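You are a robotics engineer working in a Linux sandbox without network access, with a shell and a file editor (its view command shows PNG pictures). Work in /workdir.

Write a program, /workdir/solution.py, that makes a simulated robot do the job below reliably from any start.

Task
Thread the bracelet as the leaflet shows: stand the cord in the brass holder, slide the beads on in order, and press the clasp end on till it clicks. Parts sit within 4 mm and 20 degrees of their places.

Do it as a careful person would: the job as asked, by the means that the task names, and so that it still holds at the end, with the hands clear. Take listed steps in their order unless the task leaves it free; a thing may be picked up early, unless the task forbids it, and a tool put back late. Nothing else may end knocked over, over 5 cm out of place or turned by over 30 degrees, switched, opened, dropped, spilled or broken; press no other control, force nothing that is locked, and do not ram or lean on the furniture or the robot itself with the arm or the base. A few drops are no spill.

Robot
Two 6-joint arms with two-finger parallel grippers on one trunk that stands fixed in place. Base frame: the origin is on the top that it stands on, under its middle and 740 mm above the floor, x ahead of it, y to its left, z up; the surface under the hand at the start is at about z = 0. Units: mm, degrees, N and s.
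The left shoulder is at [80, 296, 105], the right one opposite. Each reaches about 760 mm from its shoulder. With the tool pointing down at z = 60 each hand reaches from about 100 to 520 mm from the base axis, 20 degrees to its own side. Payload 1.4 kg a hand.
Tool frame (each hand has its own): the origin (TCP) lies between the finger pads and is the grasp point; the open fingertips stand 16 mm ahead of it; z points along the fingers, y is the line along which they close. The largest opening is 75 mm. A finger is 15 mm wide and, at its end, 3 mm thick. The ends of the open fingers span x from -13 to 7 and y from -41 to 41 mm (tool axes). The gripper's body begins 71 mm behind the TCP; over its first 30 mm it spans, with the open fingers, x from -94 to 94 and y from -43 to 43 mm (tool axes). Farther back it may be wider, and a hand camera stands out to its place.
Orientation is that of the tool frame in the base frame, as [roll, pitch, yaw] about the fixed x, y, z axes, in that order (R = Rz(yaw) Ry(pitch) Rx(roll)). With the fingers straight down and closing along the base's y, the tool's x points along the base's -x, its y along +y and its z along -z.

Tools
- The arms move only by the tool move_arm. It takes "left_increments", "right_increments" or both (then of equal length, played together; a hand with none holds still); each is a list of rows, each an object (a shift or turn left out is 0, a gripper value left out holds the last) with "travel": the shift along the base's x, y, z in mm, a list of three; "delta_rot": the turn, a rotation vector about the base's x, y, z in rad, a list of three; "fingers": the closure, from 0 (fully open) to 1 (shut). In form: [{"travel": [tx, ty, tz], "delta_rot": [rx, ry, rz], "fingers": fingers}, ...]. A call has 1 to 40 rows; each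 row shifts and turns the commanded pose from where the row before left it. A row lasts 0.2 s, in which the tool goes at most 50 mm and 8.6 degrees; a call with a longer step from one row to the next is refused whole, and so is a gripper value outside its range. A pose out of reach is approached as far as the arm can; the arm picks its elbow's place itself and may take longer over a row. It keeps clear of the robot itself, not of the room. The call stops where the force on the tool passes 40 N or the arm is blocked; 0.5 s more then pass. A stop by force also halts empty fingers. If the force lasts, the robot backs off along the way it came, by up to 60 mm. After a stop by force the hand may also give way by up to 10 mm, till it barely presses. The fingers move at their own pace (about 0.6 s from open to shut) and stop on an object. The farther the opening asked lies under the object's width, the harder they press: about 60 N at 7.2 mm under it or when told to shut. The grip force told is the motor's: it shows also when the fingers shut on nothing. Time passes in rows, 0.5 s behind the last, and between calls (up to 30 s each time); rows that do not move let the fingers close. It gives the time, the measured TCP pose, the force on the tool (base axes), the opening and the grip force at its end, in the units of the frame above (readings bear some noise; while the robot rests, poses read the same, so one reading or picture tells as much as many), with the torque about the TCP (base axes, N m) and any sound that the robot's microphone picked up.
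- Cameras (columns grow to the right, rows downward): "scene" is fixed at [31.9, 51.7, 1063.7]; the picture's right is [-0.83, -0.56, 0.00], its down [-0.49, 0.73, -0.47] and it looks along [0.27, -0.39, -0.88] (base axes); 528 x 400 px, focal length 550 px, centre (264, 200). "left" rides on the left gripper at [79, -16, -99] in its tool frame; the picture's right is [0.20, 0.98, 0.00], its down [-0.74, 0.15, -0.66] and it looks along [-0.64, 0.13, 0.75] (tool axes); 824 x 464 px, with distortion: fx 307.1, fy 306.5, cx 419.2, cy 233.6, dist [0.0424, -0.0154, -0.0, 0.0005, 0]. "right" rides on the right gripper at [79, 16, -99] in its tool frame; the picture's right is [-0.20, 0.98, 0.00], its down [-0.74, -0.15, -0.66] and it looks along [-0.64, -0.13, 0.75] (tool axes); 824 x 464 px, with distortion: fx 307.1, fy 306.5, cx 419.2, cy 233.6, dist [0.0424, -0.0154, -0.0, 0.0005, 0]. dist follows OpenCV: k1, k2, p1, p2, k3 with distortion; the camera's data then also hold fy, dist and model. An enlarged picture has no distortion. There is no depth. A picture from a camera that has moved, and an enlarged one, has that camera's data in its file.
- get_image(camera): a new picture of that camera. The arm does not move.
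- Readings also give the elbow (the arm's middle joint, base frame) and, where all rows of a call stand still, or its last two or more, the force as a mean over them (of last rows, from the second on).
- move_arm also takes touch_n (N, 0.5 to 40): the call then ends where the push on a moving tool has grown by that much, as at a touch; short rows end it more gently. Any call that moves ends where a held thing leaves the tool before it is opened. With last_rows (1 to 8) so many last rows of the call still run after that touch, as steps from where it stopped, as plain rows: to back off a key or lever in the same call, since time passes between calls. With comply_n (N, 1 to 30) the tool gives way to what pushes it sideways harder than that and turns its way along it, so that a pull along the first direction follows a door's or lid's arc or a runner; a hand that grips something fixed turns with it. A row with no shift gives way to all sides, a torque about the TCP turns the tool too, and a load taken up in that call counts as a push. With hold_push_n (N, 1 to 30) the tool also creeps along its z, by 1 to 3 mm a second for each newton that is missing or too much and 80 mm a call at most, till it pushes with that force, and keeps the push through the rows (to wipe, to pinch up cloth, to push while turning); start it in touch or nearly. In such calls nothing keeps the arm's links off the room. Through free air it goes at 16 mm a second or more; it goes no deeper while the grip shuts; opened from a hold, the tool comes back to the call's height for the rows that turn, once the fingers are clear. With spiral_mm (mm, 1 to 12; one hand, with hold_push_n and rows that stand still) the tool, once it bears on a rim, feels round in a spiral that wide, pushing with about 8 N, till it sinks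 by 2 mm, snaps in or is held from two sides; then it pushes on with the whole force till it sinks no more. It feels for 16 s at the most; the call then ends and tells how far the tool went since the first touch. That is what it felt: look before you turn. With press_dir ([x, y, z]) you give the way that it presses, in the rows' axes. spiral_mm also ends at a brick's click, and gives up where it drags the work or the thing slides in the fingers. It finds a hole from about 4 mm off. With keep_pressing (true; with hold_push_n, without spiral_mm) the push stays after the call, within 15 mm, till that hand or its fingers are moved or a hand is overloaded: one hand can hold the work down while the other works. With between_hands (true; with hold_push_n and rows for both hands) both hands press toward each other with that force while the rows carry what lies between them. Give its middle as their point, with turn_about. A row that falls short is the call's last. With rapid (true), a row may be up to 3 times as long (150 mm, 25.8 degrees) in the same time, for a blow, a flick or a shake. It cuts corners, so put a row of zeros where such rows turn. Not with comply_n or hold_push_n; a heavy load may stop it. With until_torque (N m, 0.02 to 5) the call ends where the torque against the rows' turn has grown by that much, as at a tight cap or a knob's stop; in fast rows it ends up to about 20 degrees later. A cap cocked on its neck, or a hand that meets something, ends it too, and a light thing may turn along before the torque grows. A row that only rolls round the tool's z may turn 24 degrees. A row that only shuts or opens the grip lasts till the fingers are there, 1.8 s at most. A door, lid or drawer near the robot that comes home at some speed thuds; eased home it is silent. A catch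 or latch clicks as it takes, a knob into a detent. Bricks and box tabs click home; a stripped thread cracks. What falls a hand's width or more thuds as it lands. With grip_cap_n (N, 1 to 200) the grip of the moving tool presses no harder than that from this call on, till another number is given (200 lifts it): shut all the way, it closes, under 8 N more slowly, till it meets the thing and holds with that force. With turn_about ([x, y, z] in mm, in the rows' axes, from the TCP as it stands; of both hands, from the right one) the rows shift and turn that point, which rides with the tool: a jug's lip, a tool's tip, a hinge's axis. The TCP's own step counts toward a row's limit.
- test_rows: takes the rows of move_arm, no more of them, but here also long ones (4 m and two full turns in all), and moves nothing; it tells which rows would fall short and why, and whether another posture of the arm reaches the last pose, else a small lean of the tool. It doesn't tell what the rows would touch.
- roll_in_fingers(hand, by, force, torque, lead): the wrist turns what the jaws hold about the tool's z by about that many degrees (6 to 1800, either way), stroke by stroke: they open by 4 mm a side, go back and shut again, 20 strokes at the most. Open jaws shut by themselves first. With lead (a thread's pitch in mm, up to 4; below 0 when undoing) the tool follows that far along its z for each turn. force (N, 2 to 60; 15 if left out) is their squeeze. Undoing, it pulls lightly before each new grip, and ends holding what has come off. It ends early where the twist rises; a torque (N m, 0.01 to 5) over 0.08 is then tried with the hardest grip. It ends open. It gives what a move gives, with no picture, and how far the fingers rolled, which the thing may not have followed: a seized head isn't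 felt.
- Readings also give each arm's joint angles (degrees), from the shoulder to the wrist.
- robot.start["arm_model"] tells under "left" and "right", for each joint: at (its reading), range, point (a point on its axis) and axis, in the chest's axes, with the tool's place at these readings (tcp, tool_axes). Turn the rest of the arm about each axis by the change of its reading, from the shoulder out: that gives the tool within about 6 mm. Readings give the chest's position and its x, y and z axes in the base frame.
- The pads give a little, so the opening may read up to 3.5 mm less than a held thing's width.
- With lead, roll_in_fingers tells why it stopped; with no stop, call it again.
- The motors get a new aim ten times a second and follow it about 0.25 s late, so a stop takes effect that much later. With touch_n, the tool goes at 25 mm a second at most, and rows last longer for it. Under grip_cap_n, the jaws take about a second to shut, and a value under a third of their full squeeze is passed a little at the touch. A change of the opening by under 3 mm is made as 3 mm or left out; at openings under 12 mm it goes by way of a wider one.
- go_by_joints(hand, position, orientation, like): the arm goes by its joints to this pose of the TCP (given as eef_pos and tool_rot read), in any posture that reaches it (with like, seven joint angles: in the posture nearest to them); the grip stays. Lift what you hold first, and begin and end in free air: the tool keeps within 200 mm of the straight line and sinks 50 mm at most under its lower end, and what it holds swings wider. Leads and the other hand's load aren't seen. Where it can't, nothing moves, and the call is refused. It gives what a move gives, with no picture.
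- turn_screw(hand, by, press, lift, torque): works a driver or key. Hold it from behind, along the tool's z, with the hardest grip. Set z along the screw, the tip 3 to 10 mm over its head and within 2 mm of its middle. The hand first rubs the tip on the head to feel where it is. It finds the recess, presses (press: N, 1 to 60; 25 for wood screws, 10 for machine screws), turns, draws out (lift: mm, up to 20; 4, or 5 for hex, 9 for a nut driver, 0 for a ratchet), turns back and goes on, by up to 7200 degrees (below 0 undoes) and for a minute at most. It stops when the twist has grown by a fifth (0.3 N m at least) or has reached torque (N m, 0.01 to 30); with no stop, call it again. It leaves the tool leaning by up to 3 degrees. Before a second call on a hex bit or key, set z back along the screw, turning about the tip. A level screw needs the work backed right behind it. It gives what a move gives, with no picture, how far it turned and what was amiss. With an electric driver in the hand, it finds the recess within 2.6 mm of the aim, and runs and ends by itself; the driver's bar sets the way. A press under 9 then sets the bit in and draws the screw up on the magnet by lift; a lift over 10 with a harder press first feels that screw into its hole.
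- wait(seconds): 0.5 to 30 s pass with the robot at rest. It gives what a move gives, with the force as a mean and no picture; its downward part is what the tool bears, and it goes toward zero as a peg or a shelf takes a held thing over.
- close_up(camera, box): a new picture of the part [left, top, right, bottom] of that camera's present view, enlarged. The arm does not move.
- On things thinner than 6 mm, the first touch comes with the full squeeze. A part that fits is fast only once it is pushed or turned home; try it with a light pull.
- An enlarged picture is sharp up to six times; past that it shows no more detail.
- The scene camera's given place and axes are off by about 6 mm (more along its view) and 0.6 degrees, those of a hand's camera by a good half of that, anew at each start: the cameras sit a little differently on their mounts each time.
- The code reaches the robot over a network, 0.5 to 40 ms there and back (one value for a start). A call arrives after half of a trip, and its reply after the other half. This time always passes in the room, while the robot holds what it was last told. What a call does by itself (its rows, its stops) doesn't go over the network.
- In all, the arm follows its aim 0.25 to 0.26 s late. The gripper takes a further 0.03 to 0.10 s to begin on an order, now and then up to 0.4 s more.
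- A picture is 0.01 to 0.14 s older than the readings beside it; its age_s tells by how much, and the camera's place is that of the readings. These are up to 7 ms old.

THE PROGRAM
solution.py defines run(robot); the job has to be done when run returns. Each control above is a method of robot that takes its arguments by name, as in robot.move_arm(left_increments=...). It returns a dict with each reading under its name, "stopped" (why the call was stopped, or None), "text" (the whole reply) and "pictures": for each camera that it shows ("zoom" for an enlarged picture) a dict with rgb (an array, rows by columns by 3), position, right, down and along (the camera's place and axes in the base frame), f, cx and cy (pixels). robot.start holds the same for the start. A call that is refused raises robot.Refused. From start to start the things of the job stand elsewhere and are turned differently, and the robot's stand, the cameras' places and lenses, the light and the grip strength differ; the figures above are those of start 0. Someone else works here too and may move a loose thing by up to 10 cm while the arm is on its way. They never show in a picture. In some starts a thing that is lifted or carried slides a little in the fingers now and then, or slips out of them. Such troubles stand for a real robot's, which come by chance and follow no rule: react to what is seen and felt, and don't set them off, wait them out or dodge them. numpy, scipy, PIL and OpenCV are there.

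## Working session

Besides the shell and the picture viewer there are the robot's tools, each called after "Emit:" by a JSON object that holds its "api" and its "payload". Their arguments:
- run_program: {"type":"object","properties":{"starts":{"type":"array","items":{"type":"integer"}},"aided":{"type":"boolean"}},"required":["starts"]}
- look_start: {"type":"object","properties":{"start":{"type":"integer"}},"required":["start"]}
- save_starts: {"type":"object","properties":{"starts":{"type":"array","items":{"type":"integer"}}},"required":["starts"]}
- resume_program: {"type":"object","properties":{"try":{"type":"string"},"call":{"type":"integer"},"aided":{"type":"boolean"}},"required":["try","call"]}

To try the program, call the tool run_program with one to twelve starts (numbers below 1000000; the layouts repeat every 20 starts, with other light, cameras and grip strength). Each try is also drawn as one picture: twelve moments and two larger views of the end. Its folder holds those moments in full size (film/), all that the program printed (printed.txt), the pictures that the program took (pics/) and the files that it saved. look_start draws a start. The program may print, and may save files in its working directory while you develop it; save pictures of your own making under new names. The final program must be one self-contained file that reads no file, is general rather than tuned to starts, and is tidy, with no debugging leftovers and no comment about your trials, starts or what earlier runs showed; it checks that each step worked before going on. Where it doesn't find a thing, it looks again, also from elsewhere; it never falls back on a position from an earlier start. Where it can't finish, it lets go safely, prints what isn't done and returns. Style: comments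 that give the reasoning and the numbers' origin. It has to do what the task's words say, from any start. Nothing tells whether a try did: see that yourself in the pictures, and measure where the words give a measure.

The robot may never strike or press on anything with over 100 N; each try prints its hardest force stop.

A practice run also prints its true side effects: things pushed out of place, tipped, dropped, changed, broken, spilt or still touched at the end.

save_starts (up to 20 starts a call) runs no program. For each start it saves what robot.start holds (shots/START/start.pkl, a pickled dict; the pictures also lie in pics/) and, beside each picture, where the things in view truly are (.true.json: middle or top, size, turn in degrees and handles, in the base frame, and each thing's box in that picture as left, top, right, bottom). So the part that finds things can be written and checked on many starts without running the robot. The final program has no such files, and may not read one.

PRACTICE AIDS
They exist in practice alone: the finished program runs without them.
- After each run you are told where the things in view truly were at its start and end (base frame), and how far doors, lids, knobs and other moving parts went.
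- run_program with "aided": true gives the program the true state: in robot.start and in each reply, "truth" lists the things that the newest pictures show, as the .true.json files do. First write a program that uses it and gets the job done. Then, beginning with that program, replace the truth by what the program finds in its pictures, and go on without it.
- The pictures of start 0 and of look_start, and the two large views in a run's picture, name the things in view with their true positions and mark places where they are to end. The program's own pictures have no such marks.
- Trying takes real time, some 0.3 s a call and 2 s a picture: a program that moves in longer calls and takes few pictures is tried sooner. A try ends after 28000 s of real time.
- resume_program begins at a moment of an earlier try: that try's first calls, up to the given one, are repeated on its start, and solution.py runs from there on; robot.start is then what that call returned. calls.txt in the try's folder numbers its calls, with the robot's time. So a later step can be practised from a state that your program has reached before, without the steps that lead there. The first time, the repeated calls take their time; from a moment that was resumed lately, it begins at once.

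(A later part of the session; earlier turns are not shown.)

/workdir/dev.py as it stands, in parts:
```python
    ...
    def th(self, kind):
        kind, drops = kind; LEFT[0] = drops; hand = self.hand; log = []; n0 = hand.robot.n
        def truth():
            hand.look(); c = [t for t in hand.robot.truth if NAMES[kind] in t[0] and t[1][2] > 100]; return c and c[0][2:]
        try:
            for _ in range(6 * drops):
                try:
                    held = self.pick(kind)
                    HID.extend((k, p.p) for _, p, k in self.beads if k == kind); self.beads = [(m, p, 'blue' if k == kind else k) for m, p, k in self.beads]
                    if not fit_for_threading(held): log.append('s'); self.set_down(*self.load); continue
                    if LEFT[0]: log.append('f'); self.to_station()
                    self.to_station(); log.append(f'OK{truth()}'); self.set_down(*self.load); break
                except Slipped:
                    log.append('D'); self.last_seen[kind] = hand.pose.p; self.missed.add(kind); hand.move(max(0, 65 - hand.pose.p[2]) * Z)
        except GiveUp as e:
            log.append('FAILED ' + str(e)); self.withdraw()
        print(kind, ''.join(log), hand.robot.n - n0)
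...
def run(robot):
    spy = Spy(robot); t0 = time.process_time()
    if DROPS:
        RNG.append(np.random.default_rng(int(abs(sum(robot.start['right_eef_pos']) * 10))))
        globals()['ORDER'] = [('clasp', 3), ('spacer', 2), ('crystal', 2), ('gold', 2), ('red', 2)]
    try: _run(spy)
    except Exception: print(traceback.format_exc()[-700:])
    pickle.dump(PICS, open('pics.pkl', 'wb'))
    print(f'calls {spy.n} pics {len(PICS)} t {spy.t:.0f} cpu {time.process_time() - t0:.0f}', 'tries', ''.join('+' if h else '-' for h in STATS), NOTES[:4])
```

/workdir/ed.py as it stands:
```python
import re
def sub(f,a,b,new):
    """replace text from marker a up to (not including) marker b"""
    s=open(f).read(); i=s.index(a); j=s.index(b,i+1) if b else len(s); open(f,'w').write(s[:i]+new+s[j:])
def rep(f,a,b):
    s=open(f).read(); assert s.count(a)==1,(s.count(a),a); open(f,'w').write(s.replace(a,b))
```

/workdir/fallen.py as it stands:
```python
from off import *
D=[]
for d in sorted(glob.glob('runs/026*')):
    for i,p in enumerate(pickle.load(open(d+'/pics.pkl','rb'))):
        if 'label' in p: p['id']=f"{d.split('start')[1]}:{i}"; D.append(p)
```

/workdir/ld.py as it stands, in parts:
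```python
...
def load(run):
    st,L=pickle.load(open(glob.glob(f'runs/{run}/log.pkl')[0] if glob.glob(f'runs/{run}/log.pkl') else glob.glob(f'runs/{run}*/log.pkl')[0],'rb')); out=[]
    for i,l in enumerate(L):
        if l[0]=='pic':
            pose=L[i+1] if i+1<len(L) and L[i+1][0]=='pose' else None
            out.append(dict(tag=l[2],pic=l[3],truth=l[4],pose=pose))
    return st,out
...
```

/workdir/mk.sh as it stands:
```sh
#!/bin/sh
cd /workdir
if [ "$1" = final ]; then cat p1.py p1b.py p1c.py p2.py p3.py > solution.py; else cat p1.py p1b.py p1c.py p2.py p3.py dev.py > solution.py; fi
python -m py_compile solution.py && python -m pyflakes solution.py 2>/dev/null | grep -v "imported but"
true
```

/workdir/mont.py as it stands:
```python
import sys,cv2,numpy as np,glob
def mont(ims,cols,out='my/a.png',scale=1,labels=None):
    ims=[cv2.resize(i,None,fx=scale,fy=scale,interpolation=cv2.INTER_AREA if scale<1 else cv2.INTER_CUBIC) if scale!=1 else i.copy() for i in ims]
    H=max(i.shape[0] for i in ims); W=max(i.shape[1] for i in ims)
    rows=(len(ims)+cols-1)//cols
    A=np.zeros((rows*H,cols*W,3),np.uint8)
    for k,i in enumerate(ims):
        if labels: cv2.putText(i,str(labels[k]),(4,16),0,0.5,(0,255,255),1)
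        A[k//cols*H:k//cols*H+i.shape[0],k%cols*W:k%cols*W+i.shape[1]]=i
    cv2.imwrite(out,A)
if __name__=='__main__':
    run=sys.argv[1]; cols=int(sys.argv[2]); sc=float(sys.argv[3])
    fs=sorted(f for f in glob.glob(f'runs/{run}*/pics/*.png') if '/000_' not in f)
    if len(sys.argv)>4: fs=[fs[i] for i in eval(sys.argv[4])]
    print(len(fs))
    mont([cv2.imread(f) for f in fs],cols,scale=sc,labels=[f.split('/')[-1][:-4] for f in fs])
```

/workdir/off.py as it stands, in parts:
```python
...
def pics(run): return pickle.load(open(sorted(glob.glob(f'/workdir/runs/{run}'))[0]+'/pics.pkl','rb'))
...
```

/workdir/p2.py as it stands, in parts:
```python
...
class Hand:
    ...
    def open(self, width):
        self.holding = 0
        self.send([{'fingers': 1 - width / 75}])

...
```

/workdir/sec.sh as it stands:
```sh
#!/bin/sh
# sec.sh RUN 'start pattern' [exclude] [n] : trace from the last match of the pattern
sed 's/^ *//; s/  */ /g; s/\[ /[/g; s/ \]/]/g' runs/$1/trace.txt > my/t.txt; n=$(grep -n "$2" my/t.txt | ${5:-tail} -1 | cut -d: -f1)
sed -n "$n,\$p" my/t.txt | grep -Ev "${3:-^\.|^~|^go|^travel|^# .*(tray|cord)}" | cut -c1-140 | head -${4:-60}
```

Emit:
{"api": "run_program", "payload": {"starts": [3,6,14,19], "aided": true}}

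```text
start 3: the program ran to its end; ended at 25 s after 17 calls; force stops 0; side effects: none; picture: runs/030_start3/film.png
truly, at the start (base frame, mm): silver ribbed spacer middle [271.0, -5.0, 9.0], turned -90.0 degrees; teal ceramic bead middle [266.0, -435.0, 11.0], turned -120.0 degrees; gold barrel bead middle [226.0, 2.0, 10.0], turned -119.0 degrees; red ceramic bead middle [310.0, -450.0, 11.0], turned -91.0 degrees; crystal barrel middle [212.0, -85.0, 14.0], turned -86.0 degrees; red ceramic bead middle [295.0, -352.0, 11.0], turned -112.0 degrees; gold barrel bead middle [257.0, -92.0, 10.0], turned -98.0 degrees; teal ceramic bead middle [324.0, -408.0, 11.0], turned -128.0 degrees; silver ribbed spacer middle [219.0, -41.0, 9.0], turned -82.0 degrees; brown bracelet cord middle [378.0, -75.0, 104.0], turned -85.0 degrees; silver clasp end middle [338.0, -367.0, 12.0], turned -109.0 degrees; oak spacer tube middle [425.0, 175.0, 60.0], turned -90.0 degrees; spring comb middle [367.0, 175.0, 60.0], turned -90.0 degrees; plain loom side middle [432.0, 380.0, 6.0], turned -90.0 degrees; bolted loom side middle [317.0, 380.0, 61.0], turned -90.0 degrees; oak parts rack middle [367.0, 175.0, 18.0], turned -90.0 degrees
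truly, at the end (base frame, mm): silver ribbed spacer middle [271.0, -5.0, 9.0], turned -90.0 degrees; teal ceramic bead middle [266.0, -435.0, 11.0], turned -120.0 degrees; gold barrel bead middle [226.0, 2.0, 10.0], turned -119.0 degrees; red ceramic bead middle [310.0, -450.0, 11.0], turned -91.0 degrees; crystal barrel middle [212.0, -85.0, 14.0], turned -86.0 degrees; red ceramic bead middle [295.0, -352.0, 11.0], turned -112.0 degrees; gold barrel bead middle [257.0, -92.0, 10.0], turned -98.0 degrees; teal ceramic bead middle [324.0, -408.0, 11.0], turned -128.0 degrees; silver ribbed spacer middle [219.0, -41.0, 9.0], turned -82.0 degrees; brown bracelet cord middle [378.0, -75.0, 104.0], turned -85.0 degrees; silver clasp end middle [338.0, -367.0, 12.0], turned -109.0 degrees; oak spacer tube middle [425.0, 175.0, 60.0], turned -90.0 degrees; spring comb middle [367.0, 175.0, 60.0], turned -90.0 degrees; plain loom side middle [432.0, 380.0, 6.0], turned -90.0 degrees; bolted loom side middle [317.0, 380.0, 61.0], turned -90.0 degrees; blue ceramic bead middle [280.0, -393.0, 11.0], turned -116.0 degrees
                                                                                ~~~~~~~~~~~~~^^^^^^^^^^^^^^^^
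  File "solution.py", line 1461, in ba
    r = _ba(self, view, spot, reach, least, likely); PICS[view.n].update(white=self.white, pose=(view.pose.p, view.pose.R)); PICS[view.n].setdefault('spots', []).append((spot, reach))
  File "solution.py", line 934, in beads_at
    for shape in dict.fromkeys(KINDS[kind][0] for kind in self.loose):
                 ~~~~~~~~~~~~~^^^^^^^^^^^^^^^^^^^^^^^^^^^^^^^^^^^^^^^
  File "solution.py", line 934, in <genexpr>
    for shape in dict.fromkeys(KINDS[kind][0] for kind in self.loose):
                               ~~~~~^^^^^^
KeyError: ('clasp', 3)

calls 17 pics 7 t 25 cpu 9 tries  []

start 6: the program ran to its end; ended at 23 s after 17 calls; force stops 0; side effects: none; picture: runs/030_start6/film.png
truly, at the start (base frame, mm): silver ribbed spacer middle [157.0, 38.0, 9.0], turned -68.0 degrees; teal ceramic bead middle [260.0, -295.0, 11.0], turned -107.0 degrees; gold barrel bead middle [112.0, 28.0, 10.0], turned -97.0 degrees; red ceramic bead middle [306.0, -299.0, 11.0], turned -78.0 degrees; crystal barrel middle [132.0, -58.0, 14.0], turned -64.0 degrees; red ceramic bead middle [269.0, -207.0, 11.0], turned -99.0 degrees; gold barrel bead middle [176.0, -48.0, 10.0], turned -76.0 degrees; teal ceramic bead middle [310.0, -256.0, 11.0], turned -115.0 degrees; silver ribbed spacer middle [122.0, -15.0, 9.0], turned -60.0 degrees; brown bracelet cord middle [301.0, 87.0, 104.0], turned -80.0 degrees; silver clasp end middle [315.0, -212.0, 12.0], turned -96.0 degrees; oak spacer tube middle [325.0, 275.0, 60.0], turned -90.0 degrees; spring comb middle [267.0, 275.0, 60.0], turned -90.0 degrees; black ratchet disc middle [332.0, 202.0, 5.0], turned -90.0 degrees; ceramic bead tray middle [288.0, -253.0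, 7.0], turned -96.0 degrees; oak parts rack middle [267.0, 275.0, 18.0], turned -90.0 degrees
truly, at the end (base frame, mm): silver ribbed spacer middle [157.0, 38.0, 9.0], turned -68.0 degrees; teal ceramic bead middle [260.0, -295.0, 11.0], turned -107.0 degrees; gold barrel bead middle [112.0, 28.0, 10.0], turned -97.0 degrees; red ceramic bead middle [306.0, -299.0, 11.0], turned -78.0 degrees; crystal barrel middle [132.0, -58.0, 14.0], turned -64.0 degrees; red ceramic bead middle [269.0, -207.0, 11.0], turned -99.0 degrees; gold barrel bead middle [176.0, -48.0, 10.0], turned -76.0 degrees; teal ceramic bead middle [310.0, -256.0, 11.0], turned -115.0 degrees; silver ribbed spacer middle [122.0, -15.0, 9.0], turned -60.0 degrees; brown bracelet cord middle [301.0, 87.0, 104.0], turned -80.0 degrees; silver clasp end middle [315.0, -212.0, 12.0], turned -96.0 degrees; oak spacer tube middle [325.0, 275.0, 60.0], turned -90.0 degrees; spring comb middle [267.0, 275.0, 60.0], turned -90.0 degrees; black ratchet disc middle [332.0, 202.0, 5.0], turned -90.0 degrees; blue ceramic bead middle [265.0, -251.0, 11.0], turned -103.0 degrees; oak parts rack middle [267.0, 275.0, 18.0], turned -90.0 degrees
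                                                                                ~~~~~~~~~~~~~^^^^^^^^^^^^^^^^
  File "solution.py", line 1461, in ba
    r = _ba(self, view, spot, reach, least, likely); PICS[view.n].update(white=self.white, pose=(view.pose.p, view.pose.R)); PICS[view.n].setdefault('spots', []).append((spot, reach))
  File "solution.py", line 934, in beads_at
    for shape in dict.fromkeys(KINDS[kind][0] for kind in self.loose):
                 ~~~~~~~~~~~~~^^^^^^^^^^^^^^^^^^^^^^^^^^^^^^^^^^^^^^^
  File "solution.py", line 934, in <genexpr>
    for shape in dict.fromkeys(KINDS[kind][0] for kind in self.loose):
                               ~~~~~^^^^^^
KeyError: ('clasp', 3)

calls 17 pics 7 t 23 cpu 9 tries  []

start 14: the program ran to its end; ended at 21 s after 17 calls; force stops 0; side effects: none; picture: runs/030_start14/film.png
truly, at the start (base frame, mm): teal ceramic bead middle [323.0, -455.0, 11.0], turned -62.0 degrees; red ceramic bead middle [359.0, -426.0, 11.0], turned -33.0 degrees; crystal barrel middle [223.0, -112.0, 14.0], turned -54.0 degrees; gold barrel bead middle [265.0, -94.0, 10.0], turned -66.0 degrees; teal ceramic bead middle [331.0, -392.0, 11.0], turned -70.0 degrees; brown bracelet cord middle [394.0, -19.0, 104.0], turned -108.0 degrees; spring comb middle [367.0, 175.0, 60.0], turned -90.0 degrees; oak spacer tube middle [425.0, 175.0, 60.0], turned -90.0 degrees; plain loom side middle [432.0, 380.0, 6.0], turned -90.0 degrees; bolted loom side middle [317.0, 380.0, 61.0], turned -90.0 degrees; warp roller middle [309.0, 175.0, 72.0], turned -90.0 degrees; oak parts rack middle [367.0, 175.0, 18.0], turned -90.0 degrees; ceramic bead tray middle [314.0, -406.0, 7.0], turned -51.0 degrees; blue ceramic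 bead middle [296.0, -421.0, 11.0], turned -58.0 degrees; red roller knob middle [367.0, 102.0, 10.0], turned -90.0 degrees; black ratchet disc middle [432.0, 102.0, 5.0], turned -90.0 degrees
truly, at the end (base frame, mm): silver ribbed spacer middle [231.0, -13.0, 9.0], turned -58.0 degrees; teal ceramic bead middle [323.0, -455.0, 11.0], turned -62.0 degrees; gold barrel bead middle [189.0, -31.0, 10.0], turned -87.0 degrees; red ceramic bead middle [359.0, -426.0, 11.0], turned -33.0 degrees; crystal barrel middle [223.0, -112.0, 14.0], turned -54.0 degrees; red ceramic bead middle [268.0, -387.0, 11.0], turned -54.0 degrees; gold barrel bead middle [265.0, -94.0, 10.0], turned -66.0 degrees; teal ceramic bead middle [331.0, -392.0, 11.0], turned -70.0 degrees; silver ribbed spacer middle [206.0, -71.0, 9.0], turned -50.0 degrees; brown bracelet cord middle [394.0, -19.0, 104.0], turned -108.0 degrees; silver clasp end middle [304.0, -358.0, 12.0], turned -51.0 degrees; spring comb middle [367.0, 175.0, 60.0], turned -90.0 degrees; oak spacer tube middle [425.0, 175.0, 60.0], turned -90.0 degrees; plain loom side middle [432.0, 380.0, 6.0], turned -90.0 degrees; bolted loom side middle [317.0, 380.0, 61.0], turned -90.0 degrees; warp roller middle [309.0, 175.0, 72.0], turned -90.0 degrees
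                                                                                ~~~~~~~~~~~~~^^^^^^^^^^^^^^^^
  File "solution.py", line 1461, in ba
    r = _ba(self, view, spot, reach, least, likely); PICS[view.n].update(white=self.white, pose=(view.pose.p, view.pose.R)); PICS[view.n].setdefault('spots', []).append((spot, reach))
  File "solution.py", line 934, in beads_at
    for shape in dict.fromkeys(KINDS[kind][0] for kind in self.loose):
                 ~~~~~~~~~~~~~^^^^^^^^^^^^^^^^^^^^^^^^^^^^^^^^^^^^^^^
  File "solution.py", line 934, in <genexpr>
    for shape in dict.fromkeys(KINDS[kind][0] for kind in self.loose):
                               ~~~~~^^^^^^
KeyError: ('clasp', 3)

calls 17 pics 7 t 21 cpu 9 tries  []

start 19: the program ran to its end; ended at 21 s after 17 calls; force stops 0; side effects: none; picture: runs/030_start19/film.png
truly, at the start (base frame, mm): silver ribbed spacer middle [193.0, 32.0, 9.0], turned -67.0 degrees; teal ceramic bead middle [250.0, -408.0, 11.0], turned -66.0 degrees; gold barrel bead middle [148.0, 21.0, 10.0], turned -96.0 degrees; red ceramic bead middle [288.0, -382.0, 11.0], turned -37.0 degrees; crystal barrel middle [169.0, -64.0, 14.0], turned -63.0 degrees; red ceramic bead middle [199.0, -336.0, 11.0], turned -58.0 degrees; gold barrel bead middle [213.0, -53.0, 10.0], turned -75.0 degrees; teal ceramic bead middle [262.0, -346.0, 11.0], turned -74.0 degrees; silver ribbed spacer middle [158.0, -21.0, 9.0], turned -59.0 degrees; brown bracelet cord middle [351.0, -11.0, 104.0], turned -64.0 degrees; silver clasp end middle [237.0, -310.0, 12.0], turned -55.0 degrees; oak spacer tube middle [375.0, 225.0, 60.0], turned -90.0 degrees; spring comb middle [317.0, 225.0, 60.0], turned -90.0 degrees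; oak parts rack middle [317.0, 225.0, 18.0], turned -90.0 degrees; warp roller middle [259.0, 225.0, 72.0], turned -90.0 degrees; plain loom side middle [382.0, 430.0, 6.0], turned -90.0 degrees
truly, at the end (base frame, mm): silver ribbed spacer middle [193.0, 32.0, 9.0], turned -67.0 degrees; teal ceramic bead middle [250.0, -408.0, 11.0], turned -66.0 degrees; gold barrel bead middle [148.0, 21.0, 10.0], turned -96.0 degrees; crystal barrel middle [169.0, -64.0, 14.0], turned -63.0 degrees; red ceramic bead middle [199.0, -336.0, 11.0], turned -58.0 degrees; gold barrel bead middle [213.0, -53.0, 10.0], turned -75.0 degrees; teal ceramic bead middle [262.0, -346.0, 11.0], turned -74.0 degrees; silver ribbed spacer middle [158.0, -21.0, 9.0], turned -59.0 degrees; brown bracelet cord middle [351.0, -11.0, 104.0], turned -64.0 degrees; silver clasp end middle [237.0, -310.0, 12.0], turned -55.0 degrees; oak spacer tube middle [375.0, 225.0, 60.0], turned -90.0 degrees; spring comb middle [317.0, 225.0, 60.0], turned -90.0 degrees; oak parts rack middle [317.0, 225.0, 18.0], turned -90.0 degrees; warp roller middle [259.0, 225.0, 72.0], turned -90.0 degrees; cast bead tray middle [181.0, -16.0, 7.0], turned -76.0 degrees; copper barrel bead middle [203.0, -11.0, 10.0], turned -71.0 degrees
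                                                                                ~~~~~~~~~~~~~^^^^^^^^^^^^^^^^
  File "solution.py", line 1461, in ba
    r = _ba(self, view, spot, reach, least, likely); PICS[view.n].update(white=self.white, pose=(view.pose.p, view.pose.R)); PICS[view.n].setdefault('spots', []).append((spot, reach))
  File "solution.py", line 934, in beads_at
    for shape in dict.fromkeys(KINDS[kind][0] for kind in self.loose):
                 ~~~~~~~~~~~~~^^^^^^^^^^^^^^^^^^^^^^^^^^^^^^^^^^^^^^^
  File "solution.py", line 934, in <genexpr>
    for shape in dict.fromkeys(KINDS[kind][0] for kind in self.loose):
                               ~~~~~^^^^^^
KeyError: ('clasp', 3)

calls 17 pics 7 t 21 cpu 9 tries  []
```

```bash
cd /workdir && python - <<'E'
from ed import *
rep('dev.py', "kind, drops = kind; LEFT[0] = drops;", "drops = 3 if kind == 'clasp' else 2; LEFT[0] = drops;")
rep('dev.py', "globals()['ORDER'] = [('clasp', 3), ('spacer', 2), ('crystal', 2), ('gold', 2), ('red', 2)]", "globals()['ORDER'] = ['clasp', 'spacer', 'crystal', 'gold', 'red', 'teal']")
rep('dev.py', "drops = 3 if kind == 'clasp' else 2; LEFT[0] = drops;", "drops = 3 if kind == 'clasp' else 2; LEFT[0] = drops\n        if kind == 'teal': return\n        0;")
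E
./mk.sh; grep -n "teal': return" -A2 dev.py
```

```text
88:        if kind == 'teal': return
89-        0; hand = self.hand; log = []; n0 = hand.robot.n
90-        def truth():
```

Emit:
{"api": "run_program", "payload": {"starts": [3,6,14,19], "aided": true}}

```text
start 3: the program ran to its end; ended at 2058 s after 908 calls; force stops 0; side effects: none; picture: runs/031_start3/film.png
truly, at the start (base frame, mm): silver ribbed spacer middle [271.0, -5.0, 9.0], turned -90.0 degrees; teal ceramic bead middle [266.0, -435.0, 11.0], turned -120.0 degrees; gold barrel bead middle [226.0, 2.0, 10.0], turned -119.0 degrees; red ceramic bead middle [310.0, -450.0, 11.0], turned -91.0 degrees; crystal barrel middle [212.0, -85.0, 14.0], turned -86.0 degrees; red ceramic bead middle [295.0, -352.0, 11.0], turned -112.0 degrees; gold barrel bead middle [257.0, -92.0, 10.0], turned -98.0 degrees; teal ceramic bead middle [324.0, -408.0, 11.0], turned -128.0 degrees; silver ribbed spacer middle [219.0, -41.0, 9.0], turned -82.0 degrees; brown bracelet cord middle [378.0, -75.0, 104.0], turned -85.0 degrees; silver clasp end middle [338.0, -367.0, 12.0], turned -109.0 degrees; oak spacer tube middle [425.0, 175.0, 60.0], turned -90.0 degrees; spring comb middle [367.0, 175.0, 60.0], turned -90.0 degrees; plain loom side middle [432.0, 380.0, 6.0], turned -90.0 degrees; bolted loom side middle [317.0, 380.0, 61.0], turned -90.0 degrees; oak parts rack middle [367.0, 175.0, 18.0], turned -90.0 degrees
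truly, at the end (base frame, mm): silver ribbed spacer middle [272.0, -7.0, 9.0], turned -90.0 degrees; teal ceramic bead middle [266.0, -435.0, 11.0], turned -120.0 degrees; gold barrel bead middle [227.0, 0.0, 10.0], turned -119.0 degrees; red ceramic bead middle [310.0, -450.0, 11.0], turned -91.0 degrees; crystal barrel middle [305.0, -261.0, 10.0], turned -84.0 degrees; red ceramic bead middle [280.0, -338.0, 11.0], turned -115.0 degrees; gold barrel bead middle [391.0, -297.0, 6.0], turned -93.0 degrees; teal ceramic bead middle [324.0, -408.0, 11.0], turned -128.0 degrees; silver ribbed spacer middle [255.0, -164.0, 5.0], turned -57.0 degrees; brown bracelet cord middle [377.0, -200.0, 112.0], turned -90.0 degrees; silver clasp end middle [303.0, -182.0, 8.0], turned 80.0 degrees; oak spacer tube middle [425.0, 175.0, 60.0], turned -90.0 degrees; spring comb middle [367.0, 175.0, 60.0], turned -90.0 degrees; plain loom side middle [432.0, 380.0, 6.0], turned -90.0 degrees; bolted loom side middle [317.0, 380.0, 61.0], turned -90.0 degrees; oak parts rack middle [367.0, 175.0, 18.0], turned -90.0 degrees
clasp fDfDsfDOK(90.0, 9) 172
spacer fDfDOK(-88.0, 0) 149
crystal fDsfDsOK(-91.0, 1) 189
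gold fDfDsOK(-90.0, 2) 129
red fDFAILED no loose red bead was found 172
The bracelet is threaded and its clasp end has clicked.
calls 908 pics 173 t 2058 cpu 1150 tries  []

start 6: the program ran to its end; ended at 2172 s after 971 calls; force stops 0; side effects: none; picture: runs/031_start6/film.png
truly, at the start (base frame, mm): silver ribbed spacer middle [157.0, 38.0, 9.0], turned -68.0 degrees; teal ceramic bead middle [260.0, -295.0, 11.0], turned -107.0 degrees; gold barrel bead middle [112.0, 28.0, 10.0], turned -97.0 degrees; red ceramic bead middle [306.0, -299.0, 11.0], turned -78.0 degrees; crystal barrel middle [132.0, -58.0, 14.0], turned -64.0 degrees; red ceramic bead middle [269.0, -207.0, 11.0], turned -99.0 degrees; gold barrel bead middle [176.0, -48.0, 10.0], turned -76.0 degrees; teal ceramic bead middle [310.0, -256.0, 11.0], turned -115.0 degrees; silver ribbed spacer middle [122.0, -15.0, 9.0], turned -60.0 degrees; brown bracelet cord middle [301.0, 87.0, 104.0], turned -80.0 degrees; silver clasp end middle [315.0, -212.0, 12.0], turned -96.0 degrees; oak spacer tube middle [325.0, 275.0, 60.0], turned -90.0 degrees; spring comb middle [267.0, 275.0, 60.0], turned -90.0 degrees; black ratchet disc middle [332.0, 202.0, 5.0], turned -90.0 degrees; ceramic bead tray middle [288.0, -253.0, 7.0], turned -96.0 degrees; oak parts rack middle [267.0, 275.0, 18.0], turned -90.0 degrees
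truly, at the end (base frame, mm): 
clasp fDFAILED no loose clasp bead was found 130
spacer fDfDFAILED no loose spacer bead was found 218
crystal fDfDsOK(92.0, 177) 144
gold fDsfDOK[] 189
red fDsfDsOK[] 166
The bracelet is threaded and its clasp end has clicked.
calls 971 pics 190 t 2172 cpu 1223 tries - []

start 14: the program ran to its end; ended at 2047 s after 4870 calls; force stops 0; side effects: none; picture: runs/031_start14/film.png
truly, at the start (base frame, mm): teal ceramic bead middle [323.0, -455.0, 11.0], turned -62.0 degrees; red ceramic bead middle [359.0, -426.0, 11.0], turned -33.0 degrees; crystal barrel middle [223.0, -112.0, 14.0], turned -54.0 degrees; gold barrel bead middle [265.0, -94.0, 10.0], turned -66.0 degrees; teal ceramic bead middle [331.0, -392.0, 11.0], turned -70.0 degrees; brown bracelet cord middle [394.0, -19.0, 104.0], turned -108.0 degrees; spring comb middle [367.0, 175.0, 60.0], turned -90.0 degrees; oak spacer tube middle [425.0, 175.0, 60.0], turned -90.0 degrees; plain loom side middle [432.0, 380.0, 6.0], turned -90.0 degrees; bolted loom side middle [317.0, 380.0, 61.0], turned -90.0 degrees; warp roller middle [309.0, 175.0, 72.0], turned -90.0 degrees; oak parts rack middle [367.0, 175.0, 18.0], turned -90.0 degrees; ceramic bead tray middle [314.0, -406.0, 7.0], turned -51.0 degrees; blue ceramic bead middle [296.0, -421.0, 11.0], turned -58.0 degrees; red roller knob middle [367.0, 102.0, 10.0], turned -90.0 degrees; black ratchet disc middle [432.0, 102.0, 5.0], turned -90.0 degrees
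truly, at the end (base frame, mm): silver ribbed spacer middle [301.0, -180.0, 5.0], turned -108.0 degrees; teal ceramic bead middle [330.0, -458.0, 11.0], turned -62.0 degrees; gold barrel bead middle [355.0, -305.0, 6.0], turned 99.0 degrees; red ceramic bead middle [366.0, -429.0, 11.0], turned -33.0 degrees; crystal barrel middle [259.0, -157.0, 10.0], turned 122.0 degrees; red ceramic bead middle [312.0, -97.0, 7.0], turned -66.0 degrees; gold barrel bead middle [254.0, -95.0, 10.0], turned -68.0 degrees; teal ceramic bead middle [338.0, -395.0, 11.0], turned -70.0 degrees; silver ribbed spacer middle [196.0, -70.0, 9.0], turned -53.0 degrees; brown bracelet cord middle [377.0, -200.0, 112.0], turned -90.0 degrees; silver clasp end middle [291.0, -283.0, 8.0], turned -1.0 degrees; spring comb middle [367.0, 175.0, 60.0], turned -90.0 degrees; oak spacer tube middle [425.0, 175.0, 60.0], turned -90.0 degrees; plain loom side middle [432.0, 380.0, 6.0], turned -90.0 degrees; bolted loom side middle [317.0, 380.0, 61.0], turned -90.0 degrees; warp roller middle [309.0, 175.0, 72.0], turned -90.0 degrees
clasp fDsssssfDssFAILED holder, cord and both trays were not all found 4078
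spacer fDsfDOK(-96.0, 180) 194
crystal fDssfDOK[] 232
gold fDfDOK(104.0, 1) 103
red fDfDOK(-102.0, 2) 177
The bracelet is threaded and its clasp end has clicked.
calls 4870 pics 234 t 2047 cpu 715 tries  []

start 19: the program ran to its end; ended at 1525 s after 882 calls; force stops 0; side effects: none; picture: runs/031_start19/film.png
truly, at the start (base frame, mm): silver ribbed spacer middle [193.0, 32.0, 9.0], turned -67.0 degrees; teal ceramic bead middle [250.0, -408.0, 11.0], turned -66.0 degrees; gold barrel bead middle [148.0, 21.0, 10.0], turned -96.0 degrees; red ceramic bead middle [288.0, -382.0, 11.0], turned -37.0 degrees; crystal barrel middle [169.0, -64.0, 14.0], turned -63.0 degrees; red ceramic bead middle [199.0, -336.0, 11.0], turned -58.0 degrees; gold barrel bead middle [213.0, -53.0, 10.0], turned -75.0 degrees; teal ceramic bead middle [262.0, -346.0, 11.0], turned -74.0 degrees; silver ribbed spacer middle [158.0, -21.0, 9.0], turned -59.0 degrees; brown bracelet cord middle [351.0, -11.0, 104.0], turned -64.0 degrees; silver clasp end middle [237.0, -310.0, 12.0], turned -55.0 degrees; oak spacer tube middle [375.0, 225.0, 60.0], turned -90.0 degrees; spring comb middle [317.0, 225.0, 60.0], turned -90.0 degrees; oak parts rack middle [317.0, 225.0, 18.0], turned -90.0 degrees; warp roller middle [259.0, 225.0, 72.0], turned -90.0 degrees; plain loom side middle [382.0, 430.0, 6.0], turned -90.0 degrees
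truly, at the end (base frame, mm): silver ribbed spacer middle [195.0, 30.0, 9.0], turned -68.0 degrees; teal ceramic bead middle [250.0, -407.0, 11.0], turned -65.0 degrees; gold barrel bead middle [150.0, 19.0, 10.0], turned -97.0 degrees; red ceramic bead middle [289.0, -381.0, 11.0], turned -27.0 degrees; crystal barrel middle [294.0, -46.0, 10.0], turned 139.0 degrees; red ceramic bead middle [272.0, 51.0, 7.0], turned -28.0 degrees; gold barrel bead middle [318.0, -255.0, 6.0], turned 116.0 degrees; teal ceramic bead middle [261.0, -343.0, 11.0], turned -74.0 degrees; silver ribbed spacer middle [227.0, -131.0, 5.0], turned -41.0 degrees; brown bracelet cord middle [327.0, -150.0, 112.0], turned -90.0 degrees; silver clasp end middle [224.0, -204.0, 6.0], turned -42.0 degrees; oak spacer tube middle [375.0, 225.0, 60.0], turned -90.0 degrees; spring comb middle [317.0, 225.0, 60.0], turned -90.0 degrees; oak parts rack middle [317.0, 225.0, 18.0], turned -90.0 degrees; warp roller middle [259.0, 225.0, 72.0], turned -90.0 degrees; plain loom side middle [382.0, 430.0, 6.0], turned -90.0 degrees
clasp fDFAILED no loose clasp bead was found 230
spacer fDfDOK(-89.0, 1) 87
crystal fDfDsOK(91.0, 0) 124
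gold fDssfDOK(105.0, 1) 179
red fDfDssOK(-88.0, 179) 184
The bracelet is threaded and its clasp end has clicked.
calls 882 pics 153 t 1525 cpu 675 tries  []
```

```bash
cd /workdir; ./sec.sh 031_start14 'DROP' '^\.|^~|^go|^travel|^creep|^# .*(tray|cord)|^lower' 70 head
```

```text
DROP at [293.9 -255. 84.8]
pick(clasp)
find(clasp)
scan([293.8 -254.7 0.])
# silver clasp end [201.0, -332.0, 8.0] -60.0 180
scan([230.5 -71.8 0.])
level_on(v22,TRAY,<[230.5 -71.8 0.] y-64 t0.0>,45) = <[228.6 -72.6 0.] y-64 t0.0>
found 22 clasp 1.51 <[208.3 -85.4 9.8] y123 t0.0>
found 22 spacer 2.31 <[208.8 -82.6 7.9] y134 t0.0>
found 22 gold 2.34 <[189.3 -43. 9.1] y96 t0.0>
found 22 crystal 1.95 <[229. -122. 12.9] y129 t0.0>
found 22 crystal 1.95 <[229. -122. 12.9] y129 t0.0>
found 22 spacer 2.32 <[208.8 -82.6 7.9] y133 t0.0>
found 22 copper 2.04 <[250.8 -61.5 6.9] y122 t0.0>
found 22 spacer 2.38 <[231.4 -21.1 4.9] y127 t0.0>
found 22 spacer 2.36 <[231.4 -21.2 4.9] y126 t0.0>
found 22 gold 2.29 <[270. -101.4 7.7] y117 t0.0>
found 22 copper 2.03 <[250.7 -61.6 7.2] y121 t0.0>
scan([319. -402.4 0.])
level_on(v23,TRAY,<[319. -402.4 0.] y-48 t0.0>,45) = <[315.7 -394.1 -0.] y-48 t0.0>
found 23 blue 2.12 <[299.4 -410.6 9.2] y125 t0.0>
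found 23 red 2.30 <[269.2 -377.6 10.7] y129 t0.0>
found 23 teal 2.22 <[328.5 -442.8 9.7] y121 t0.0>
found 23 blue 2.12 <[299.4 -410.6 9.3] y125 t0.0>
found 23 teal 2.16 <[332.9 -379.4 10.9] y112 t0.0>
found 23 red 2.21 <[363.6 -412.4 9.2] y149 t0.0>
found 23 teal 2.16 <[332.8 -379.4 11.] y113 t0.0>
scan([403.8 -254.7 0.])
scan([348.8 -159.4 0.])
found 25 gold 2.41 <[262. -104.9 6.6] y117 t0.0>
found 25 gold 2.41 <[262. -104.9 6.6] y117 t0.0>
scan([238.8 -159.4 0.])
level_on(v26,TRAY,<[228.6 -72.6 0.] y-64 t0.0>,45) = <[220.4 -72.4 0.] y-64 t0.0>
found 26 crystal 1.91 <[220.4 -121.2 13.5] y129 t0.0>
found 26 spacer 2.31 <[200.6 -81.1 6.6] y134 t0.0>
found 26 gold 1.53 <[222.3 -118.6 10.8] y131 t0.0>
found 26 gold 2.20 <[261.5 -101.1 8.5] y117 t0.0>
found 26 gold 2.29 <[261.5 -101.1 8.4] y117 t0.0>
found 26 gold 2.29 <[261.6 -101.1 8.3] y117 t0.0>
scan([183.8 -254.7 0.])
found 27 clasp 1.94 <[203.1 -335. 8.9] y122 t0.0>
found 27 clasp 1.94 <[203.1 -334.9 9.] y122 t0.0>
= <[203.1 -335. 8.9] y122 t0.0>
level_on(v28,TRAY,<[315.7 -394.1 -0.] y-48 t0.0>,45) = <[313.3 -397.5 -0.] y-49 t0.0>
see_again(clasp,<[201.2 -337.2 8.9] y122 t0.0>,25) = <[198.8 -329.7 8.4] y124 t0.0>
see_again(clasp,<[198.8 -329.7 8.4] y124 t0.0>,8) = <[198.4 -329.8 10.2] y123 t0.0>
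see_again(clasp,<[198.4 -329.8 10.2] y123 t0.0>,5) = <[198. -329.7 10.2] y123 t0.0>
= <[1.8 -0. 12.6] y-180 t37.3>
set_down(clasp,<[1.8 -0. 12.6] y-180 t37.3>)
? short: row 2, 3, 4, 5, 6, 7, 8, 9, 10 (row 2: the arm would meet the robot's body; short
# silver clasp end [295.0, -258.0, 55.0] 123.0 109
pick(clasp)
find(clasp)
= <[301. -269.9 14.4] y-47 t0.0>
# silver clasp end [291.0, -263.0, 8.0] 41.0 90
level_on(v33,TRAY,<[313.3 -397.5 -0.] y-49 t0.0>,45) = None
see_again(clasp,<[301. -269.9 14.4] y-47 t0.0>,25) = <[297. -261.1 7.7] y-136 t90.0>
see_again(clasp,<[297. -261.1 7.7] y-136 t90.0>,25) = <[293.5 -259.8 2.3] y163 t90.0>
see_again(clasp,<[293.5 -259.8 2.3] y163 t90.0>,25) = <[293.3 -260.9 -0.3] y175 t90.0>
see_again(clasp,<[293.3 -260.9 -0.3] y175 t90.0>,8) = <[294. -265.9 -9.5] y-137 t90.0>
see_again(clasp,<[294. -265.9 -9.5] y-137 t90.0>,25) = <[295.1 -263.2 -15.1] y-137 t90.0>
see_again(clasp,<[295.1 -263.2 -15.1] y-137 t90.0>,8) = <[291.1 -260.7 -11.2] y-136 t90.0>
see_again(clasp,<[291.1 -260.7 -11.2] y-136 t90.0>,25) = <[298.4 -262.9 -5.5] y168 t90.0>
see_again(clasp,<[298.4 -262.9 -5.5] y168 t90.0>,25) = <[294.9 -270.8 -9.1] y129 t90.0>
see_again(clasp,<[294.9 -270.8 -9.1] y129 t90.0>,8) = <[294.6 -273.5 -18.2] y57 t90.0>
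level_on(v48,TRAY,<[313.3 -397.5 -0.] y-49 t0.0>,45) = None
see_again(clasp,<[294.6 -273.5 -18.2] y57 t90.0>,25) = None
find(clasp)
scan([294.6 -273.5 -0.])
level_on(v50,TRAY,<[313.3 -397.5 -0.] y-49 t0.0>,45) = None
```

```bash
cd /workdir && cat multi.py | head -30; python multi.py 4 0.45 '031_start14:34,35,36,37,38,39,40,41,42,43,44,45'
```

```text
import sys,pickle,cv2,numpy as np,glob
from mont import mont
# multi.py cols scale run:idx,idx ...
ims=[];labs=[]
for a in sys.argv[3:]:
    r,ix=a.split(':'); d=sorted(glob.glob(f'runs/{r}'))[0]; P=pickle.load(open(d+'/pics.pkl','rb'))
    for i in map(int,ix.split(',')):
        p=P[i]; im=cv2.imdecode(p['jpg'],1)
        for k,(n,s,_,_,uv) in enumerate(p['marks']):
            col=[(0,255,0),(255,0,255),(255,255,0),(0,0,255),(0,255,255)][k%5]
            for q in uv[::2].astype(float): cv2.circle(im,tuple(int(x) for x in (q-.5)*16),16,col,-1,cv2.LINE_AA,4)
            if k<8: cv2.putText(im,f'{n} {s:.2f}',(4,60+24*k),0,.8,col,2)
        ims.append(im); labs.append(f'{r[-2:]}:{i}')
mont(ims,int(sys.argv[1]),scale=float(sys.argv[2]),labels=labs)
```

View /workdir/my/a.png

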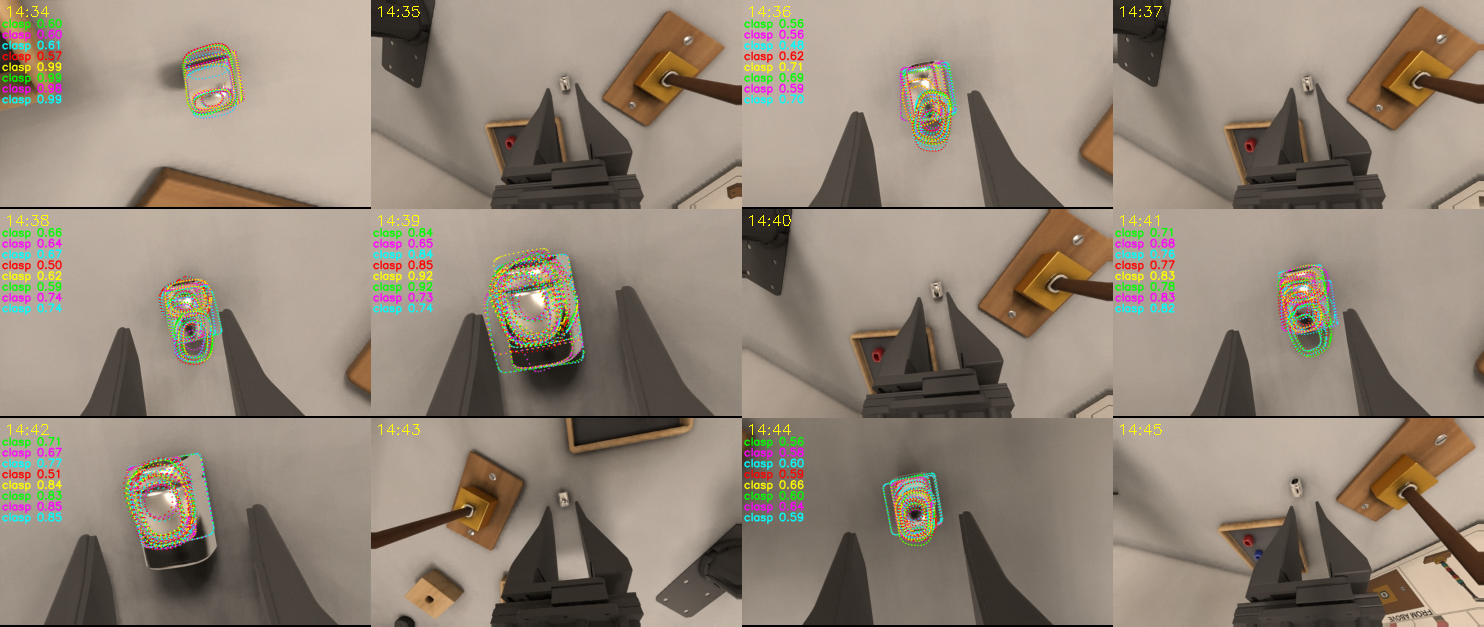

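```bash
cd /workdir && cat off.py; cat t26.py; cat > raw.py <<'E'
import sys,pickle,cv2,numpy as np,glob
from mont import mont
ims=[];labs=[]
for a in sys.argv[3:]:
    r,ix=a.split(':'); d=sorted(glob.glob(f'runs/{r}'))[0]; P=pickle.load(open(d+'/pics.pkl','rb'))
    for i in map(int,ix.split(',')):
        ims.append(cv2.imdecode(P[i]['jpg'],1)); labs.append(f'{r[-2:]}:{i}')
mont(ims,int(sys.argv[1]),scale=float(sys.argv[2]),labels=labs)
E
python raw.py 3 0.6 '031_start14:34,36,38,39,42,44'
```

```text
# offline helpers
import pickle,glob,numpy as np,cv2
exec(''.join(open(f'/workdir/{p}.py').read() for p in ('p1','p1b','p1c','p2','p3')))
np.set_printoptions(precision=1,suppress=True,linewidth=200)
def pics(run): return pickle.load(open(sorted(glob.glob(f'/workdir/runs/{run}'))[0]+'/pics.pkl','rb'))
def mkview(p):
    R=p['pose'][1]
    return View(dict(rgb=cv2.imdecode(p['jpg'],1)[:,:,::-1].copy(),f=p['f'],cx=p['centre'][0],cy=p['centre'][1],position=p['pose'][0],right=R[:,0],down=R[:,1],along=R[:,2]))
class Fake:
    def __init__(s,k): s.start=pickle.load(open(f'/workdir/shots/{k}/start.pkl','rb'))
    def test_rows(s,**k): return {'text':'every row is in reach'}
L=pickle.load(open('/workdir/my/L.pkl','rb'))
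KNAME={'silver ribbed spacer':'spacer','teal ceramic bead':'teal','gold barrel bead':'gold','red ceramic bead':'red','crystal barrel':'crystal','silver clasp end':'clasp'}
def mkjob(k):
    J=Job(Fake(k)); h=J.hand; H=np.r_[L[k]['H'][:2],0]; J.note_holder(Pose(H,turn_z(-90))); h.cord=H
    c=L[k]['cord']; c=c['centre'] if isinstance(c,dict) else c; J.block=Pose([c[0],c[1],0],turn_z(-90))
    B=[np.array(t['centre'])*[1,1,0] for t in L[k]['B']]
    if len(B)==10: J.trays=[Pose((B[a]+B[b]+B[c]+B[d])/4,turn_z(bearing(B[a]+B[b]-B[c]-B[d]))) for a,b,c,d in ((0,2,4,6),(1,3,5,9))]
    J.beads=[(2,Pose(t['centre'],turn_z(t['yaw'])),KNAME[t['name']]) for t in L[k]['B']]
    return J
from fallen import *
import sys,time,collections,multiprocessing as mp
if len(sys.argv)>2: exec(open(sys.argv[2]).read())
def judge(p):
    k,c,yaw,tilt,how=p['label']; j=Job(Fake(3)); j.missed={k}; j.loose=['clasp','blue','copper'] if k=='clasp' else j.loose; j.white=p['white']; v=mkview(p); h=KINDS[k][0].half
    sup=min((0,4,8,14),key=lambda s:(min(abs(c[2]-s-x) for x in (h[:2] if tilt==90 else h[2:]))+(s>4)*.3))
    narrow=tilt==90 and c[2]!=13 and abs(c[2]-sup-h[0])<abs(c[2]-sup-h[1])
    f=[x for x in j.beads_at(v,np.array([c[0],c[1],min(sup,4)]),22,0.7)]
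    def right(x):
        R=x[1].R
        if x[2]!=k: return False
        if tilt==90:
            if abs(R[2,2])>.5: return False
            return abs(R[2,0])>.5 if narrow else abs(R[2,1])>.5 and abs((bearing(R[:,0])-yaw+90)%180-90)<15
        return abs(R[2,2])>.5 and abs((bearing(R[:,0])-yaw+90)%180-90)<15 and (k!='clasp' or (R[2,2]>0)==(tilt==0))
    ok=[x for x in f if right(x)]; bad=[x for x in f if x[2] in('spacer','clasp','crystal') and not right(x)]
    return p['id'],k,tilt,how,ok[0][0] if ok else 0,(bad[0][0],bad[0][2],round(abs(bad[0][1].R[2])@[2,1,0])) if bad else None
S=[p for p in D if re.match(sys.argv[1],p['label'][4])]
t=time.time()
with mp.Pool(2) as pool: R=pool.map(judge,S)
g=collections.defaultdict(list)
for i,k,tilt,how,m,b in R: g[how[:4],k].append(f'{m:.2f}'[int(m<1):] if m and not(b and b[0]>m) else f"[{i} {m:.1f} {b and f'{b[1][:2]}{b[2]} {b[0]:.2f}'}]")
for k in sorted(g): print(*k,*sorted(g[k]))
print(sum(1 for r in R if r[4] and not(r[5] and r[5][0]>r[4])),'of',len(R),f'{time.time()-t:.0f}s')
```

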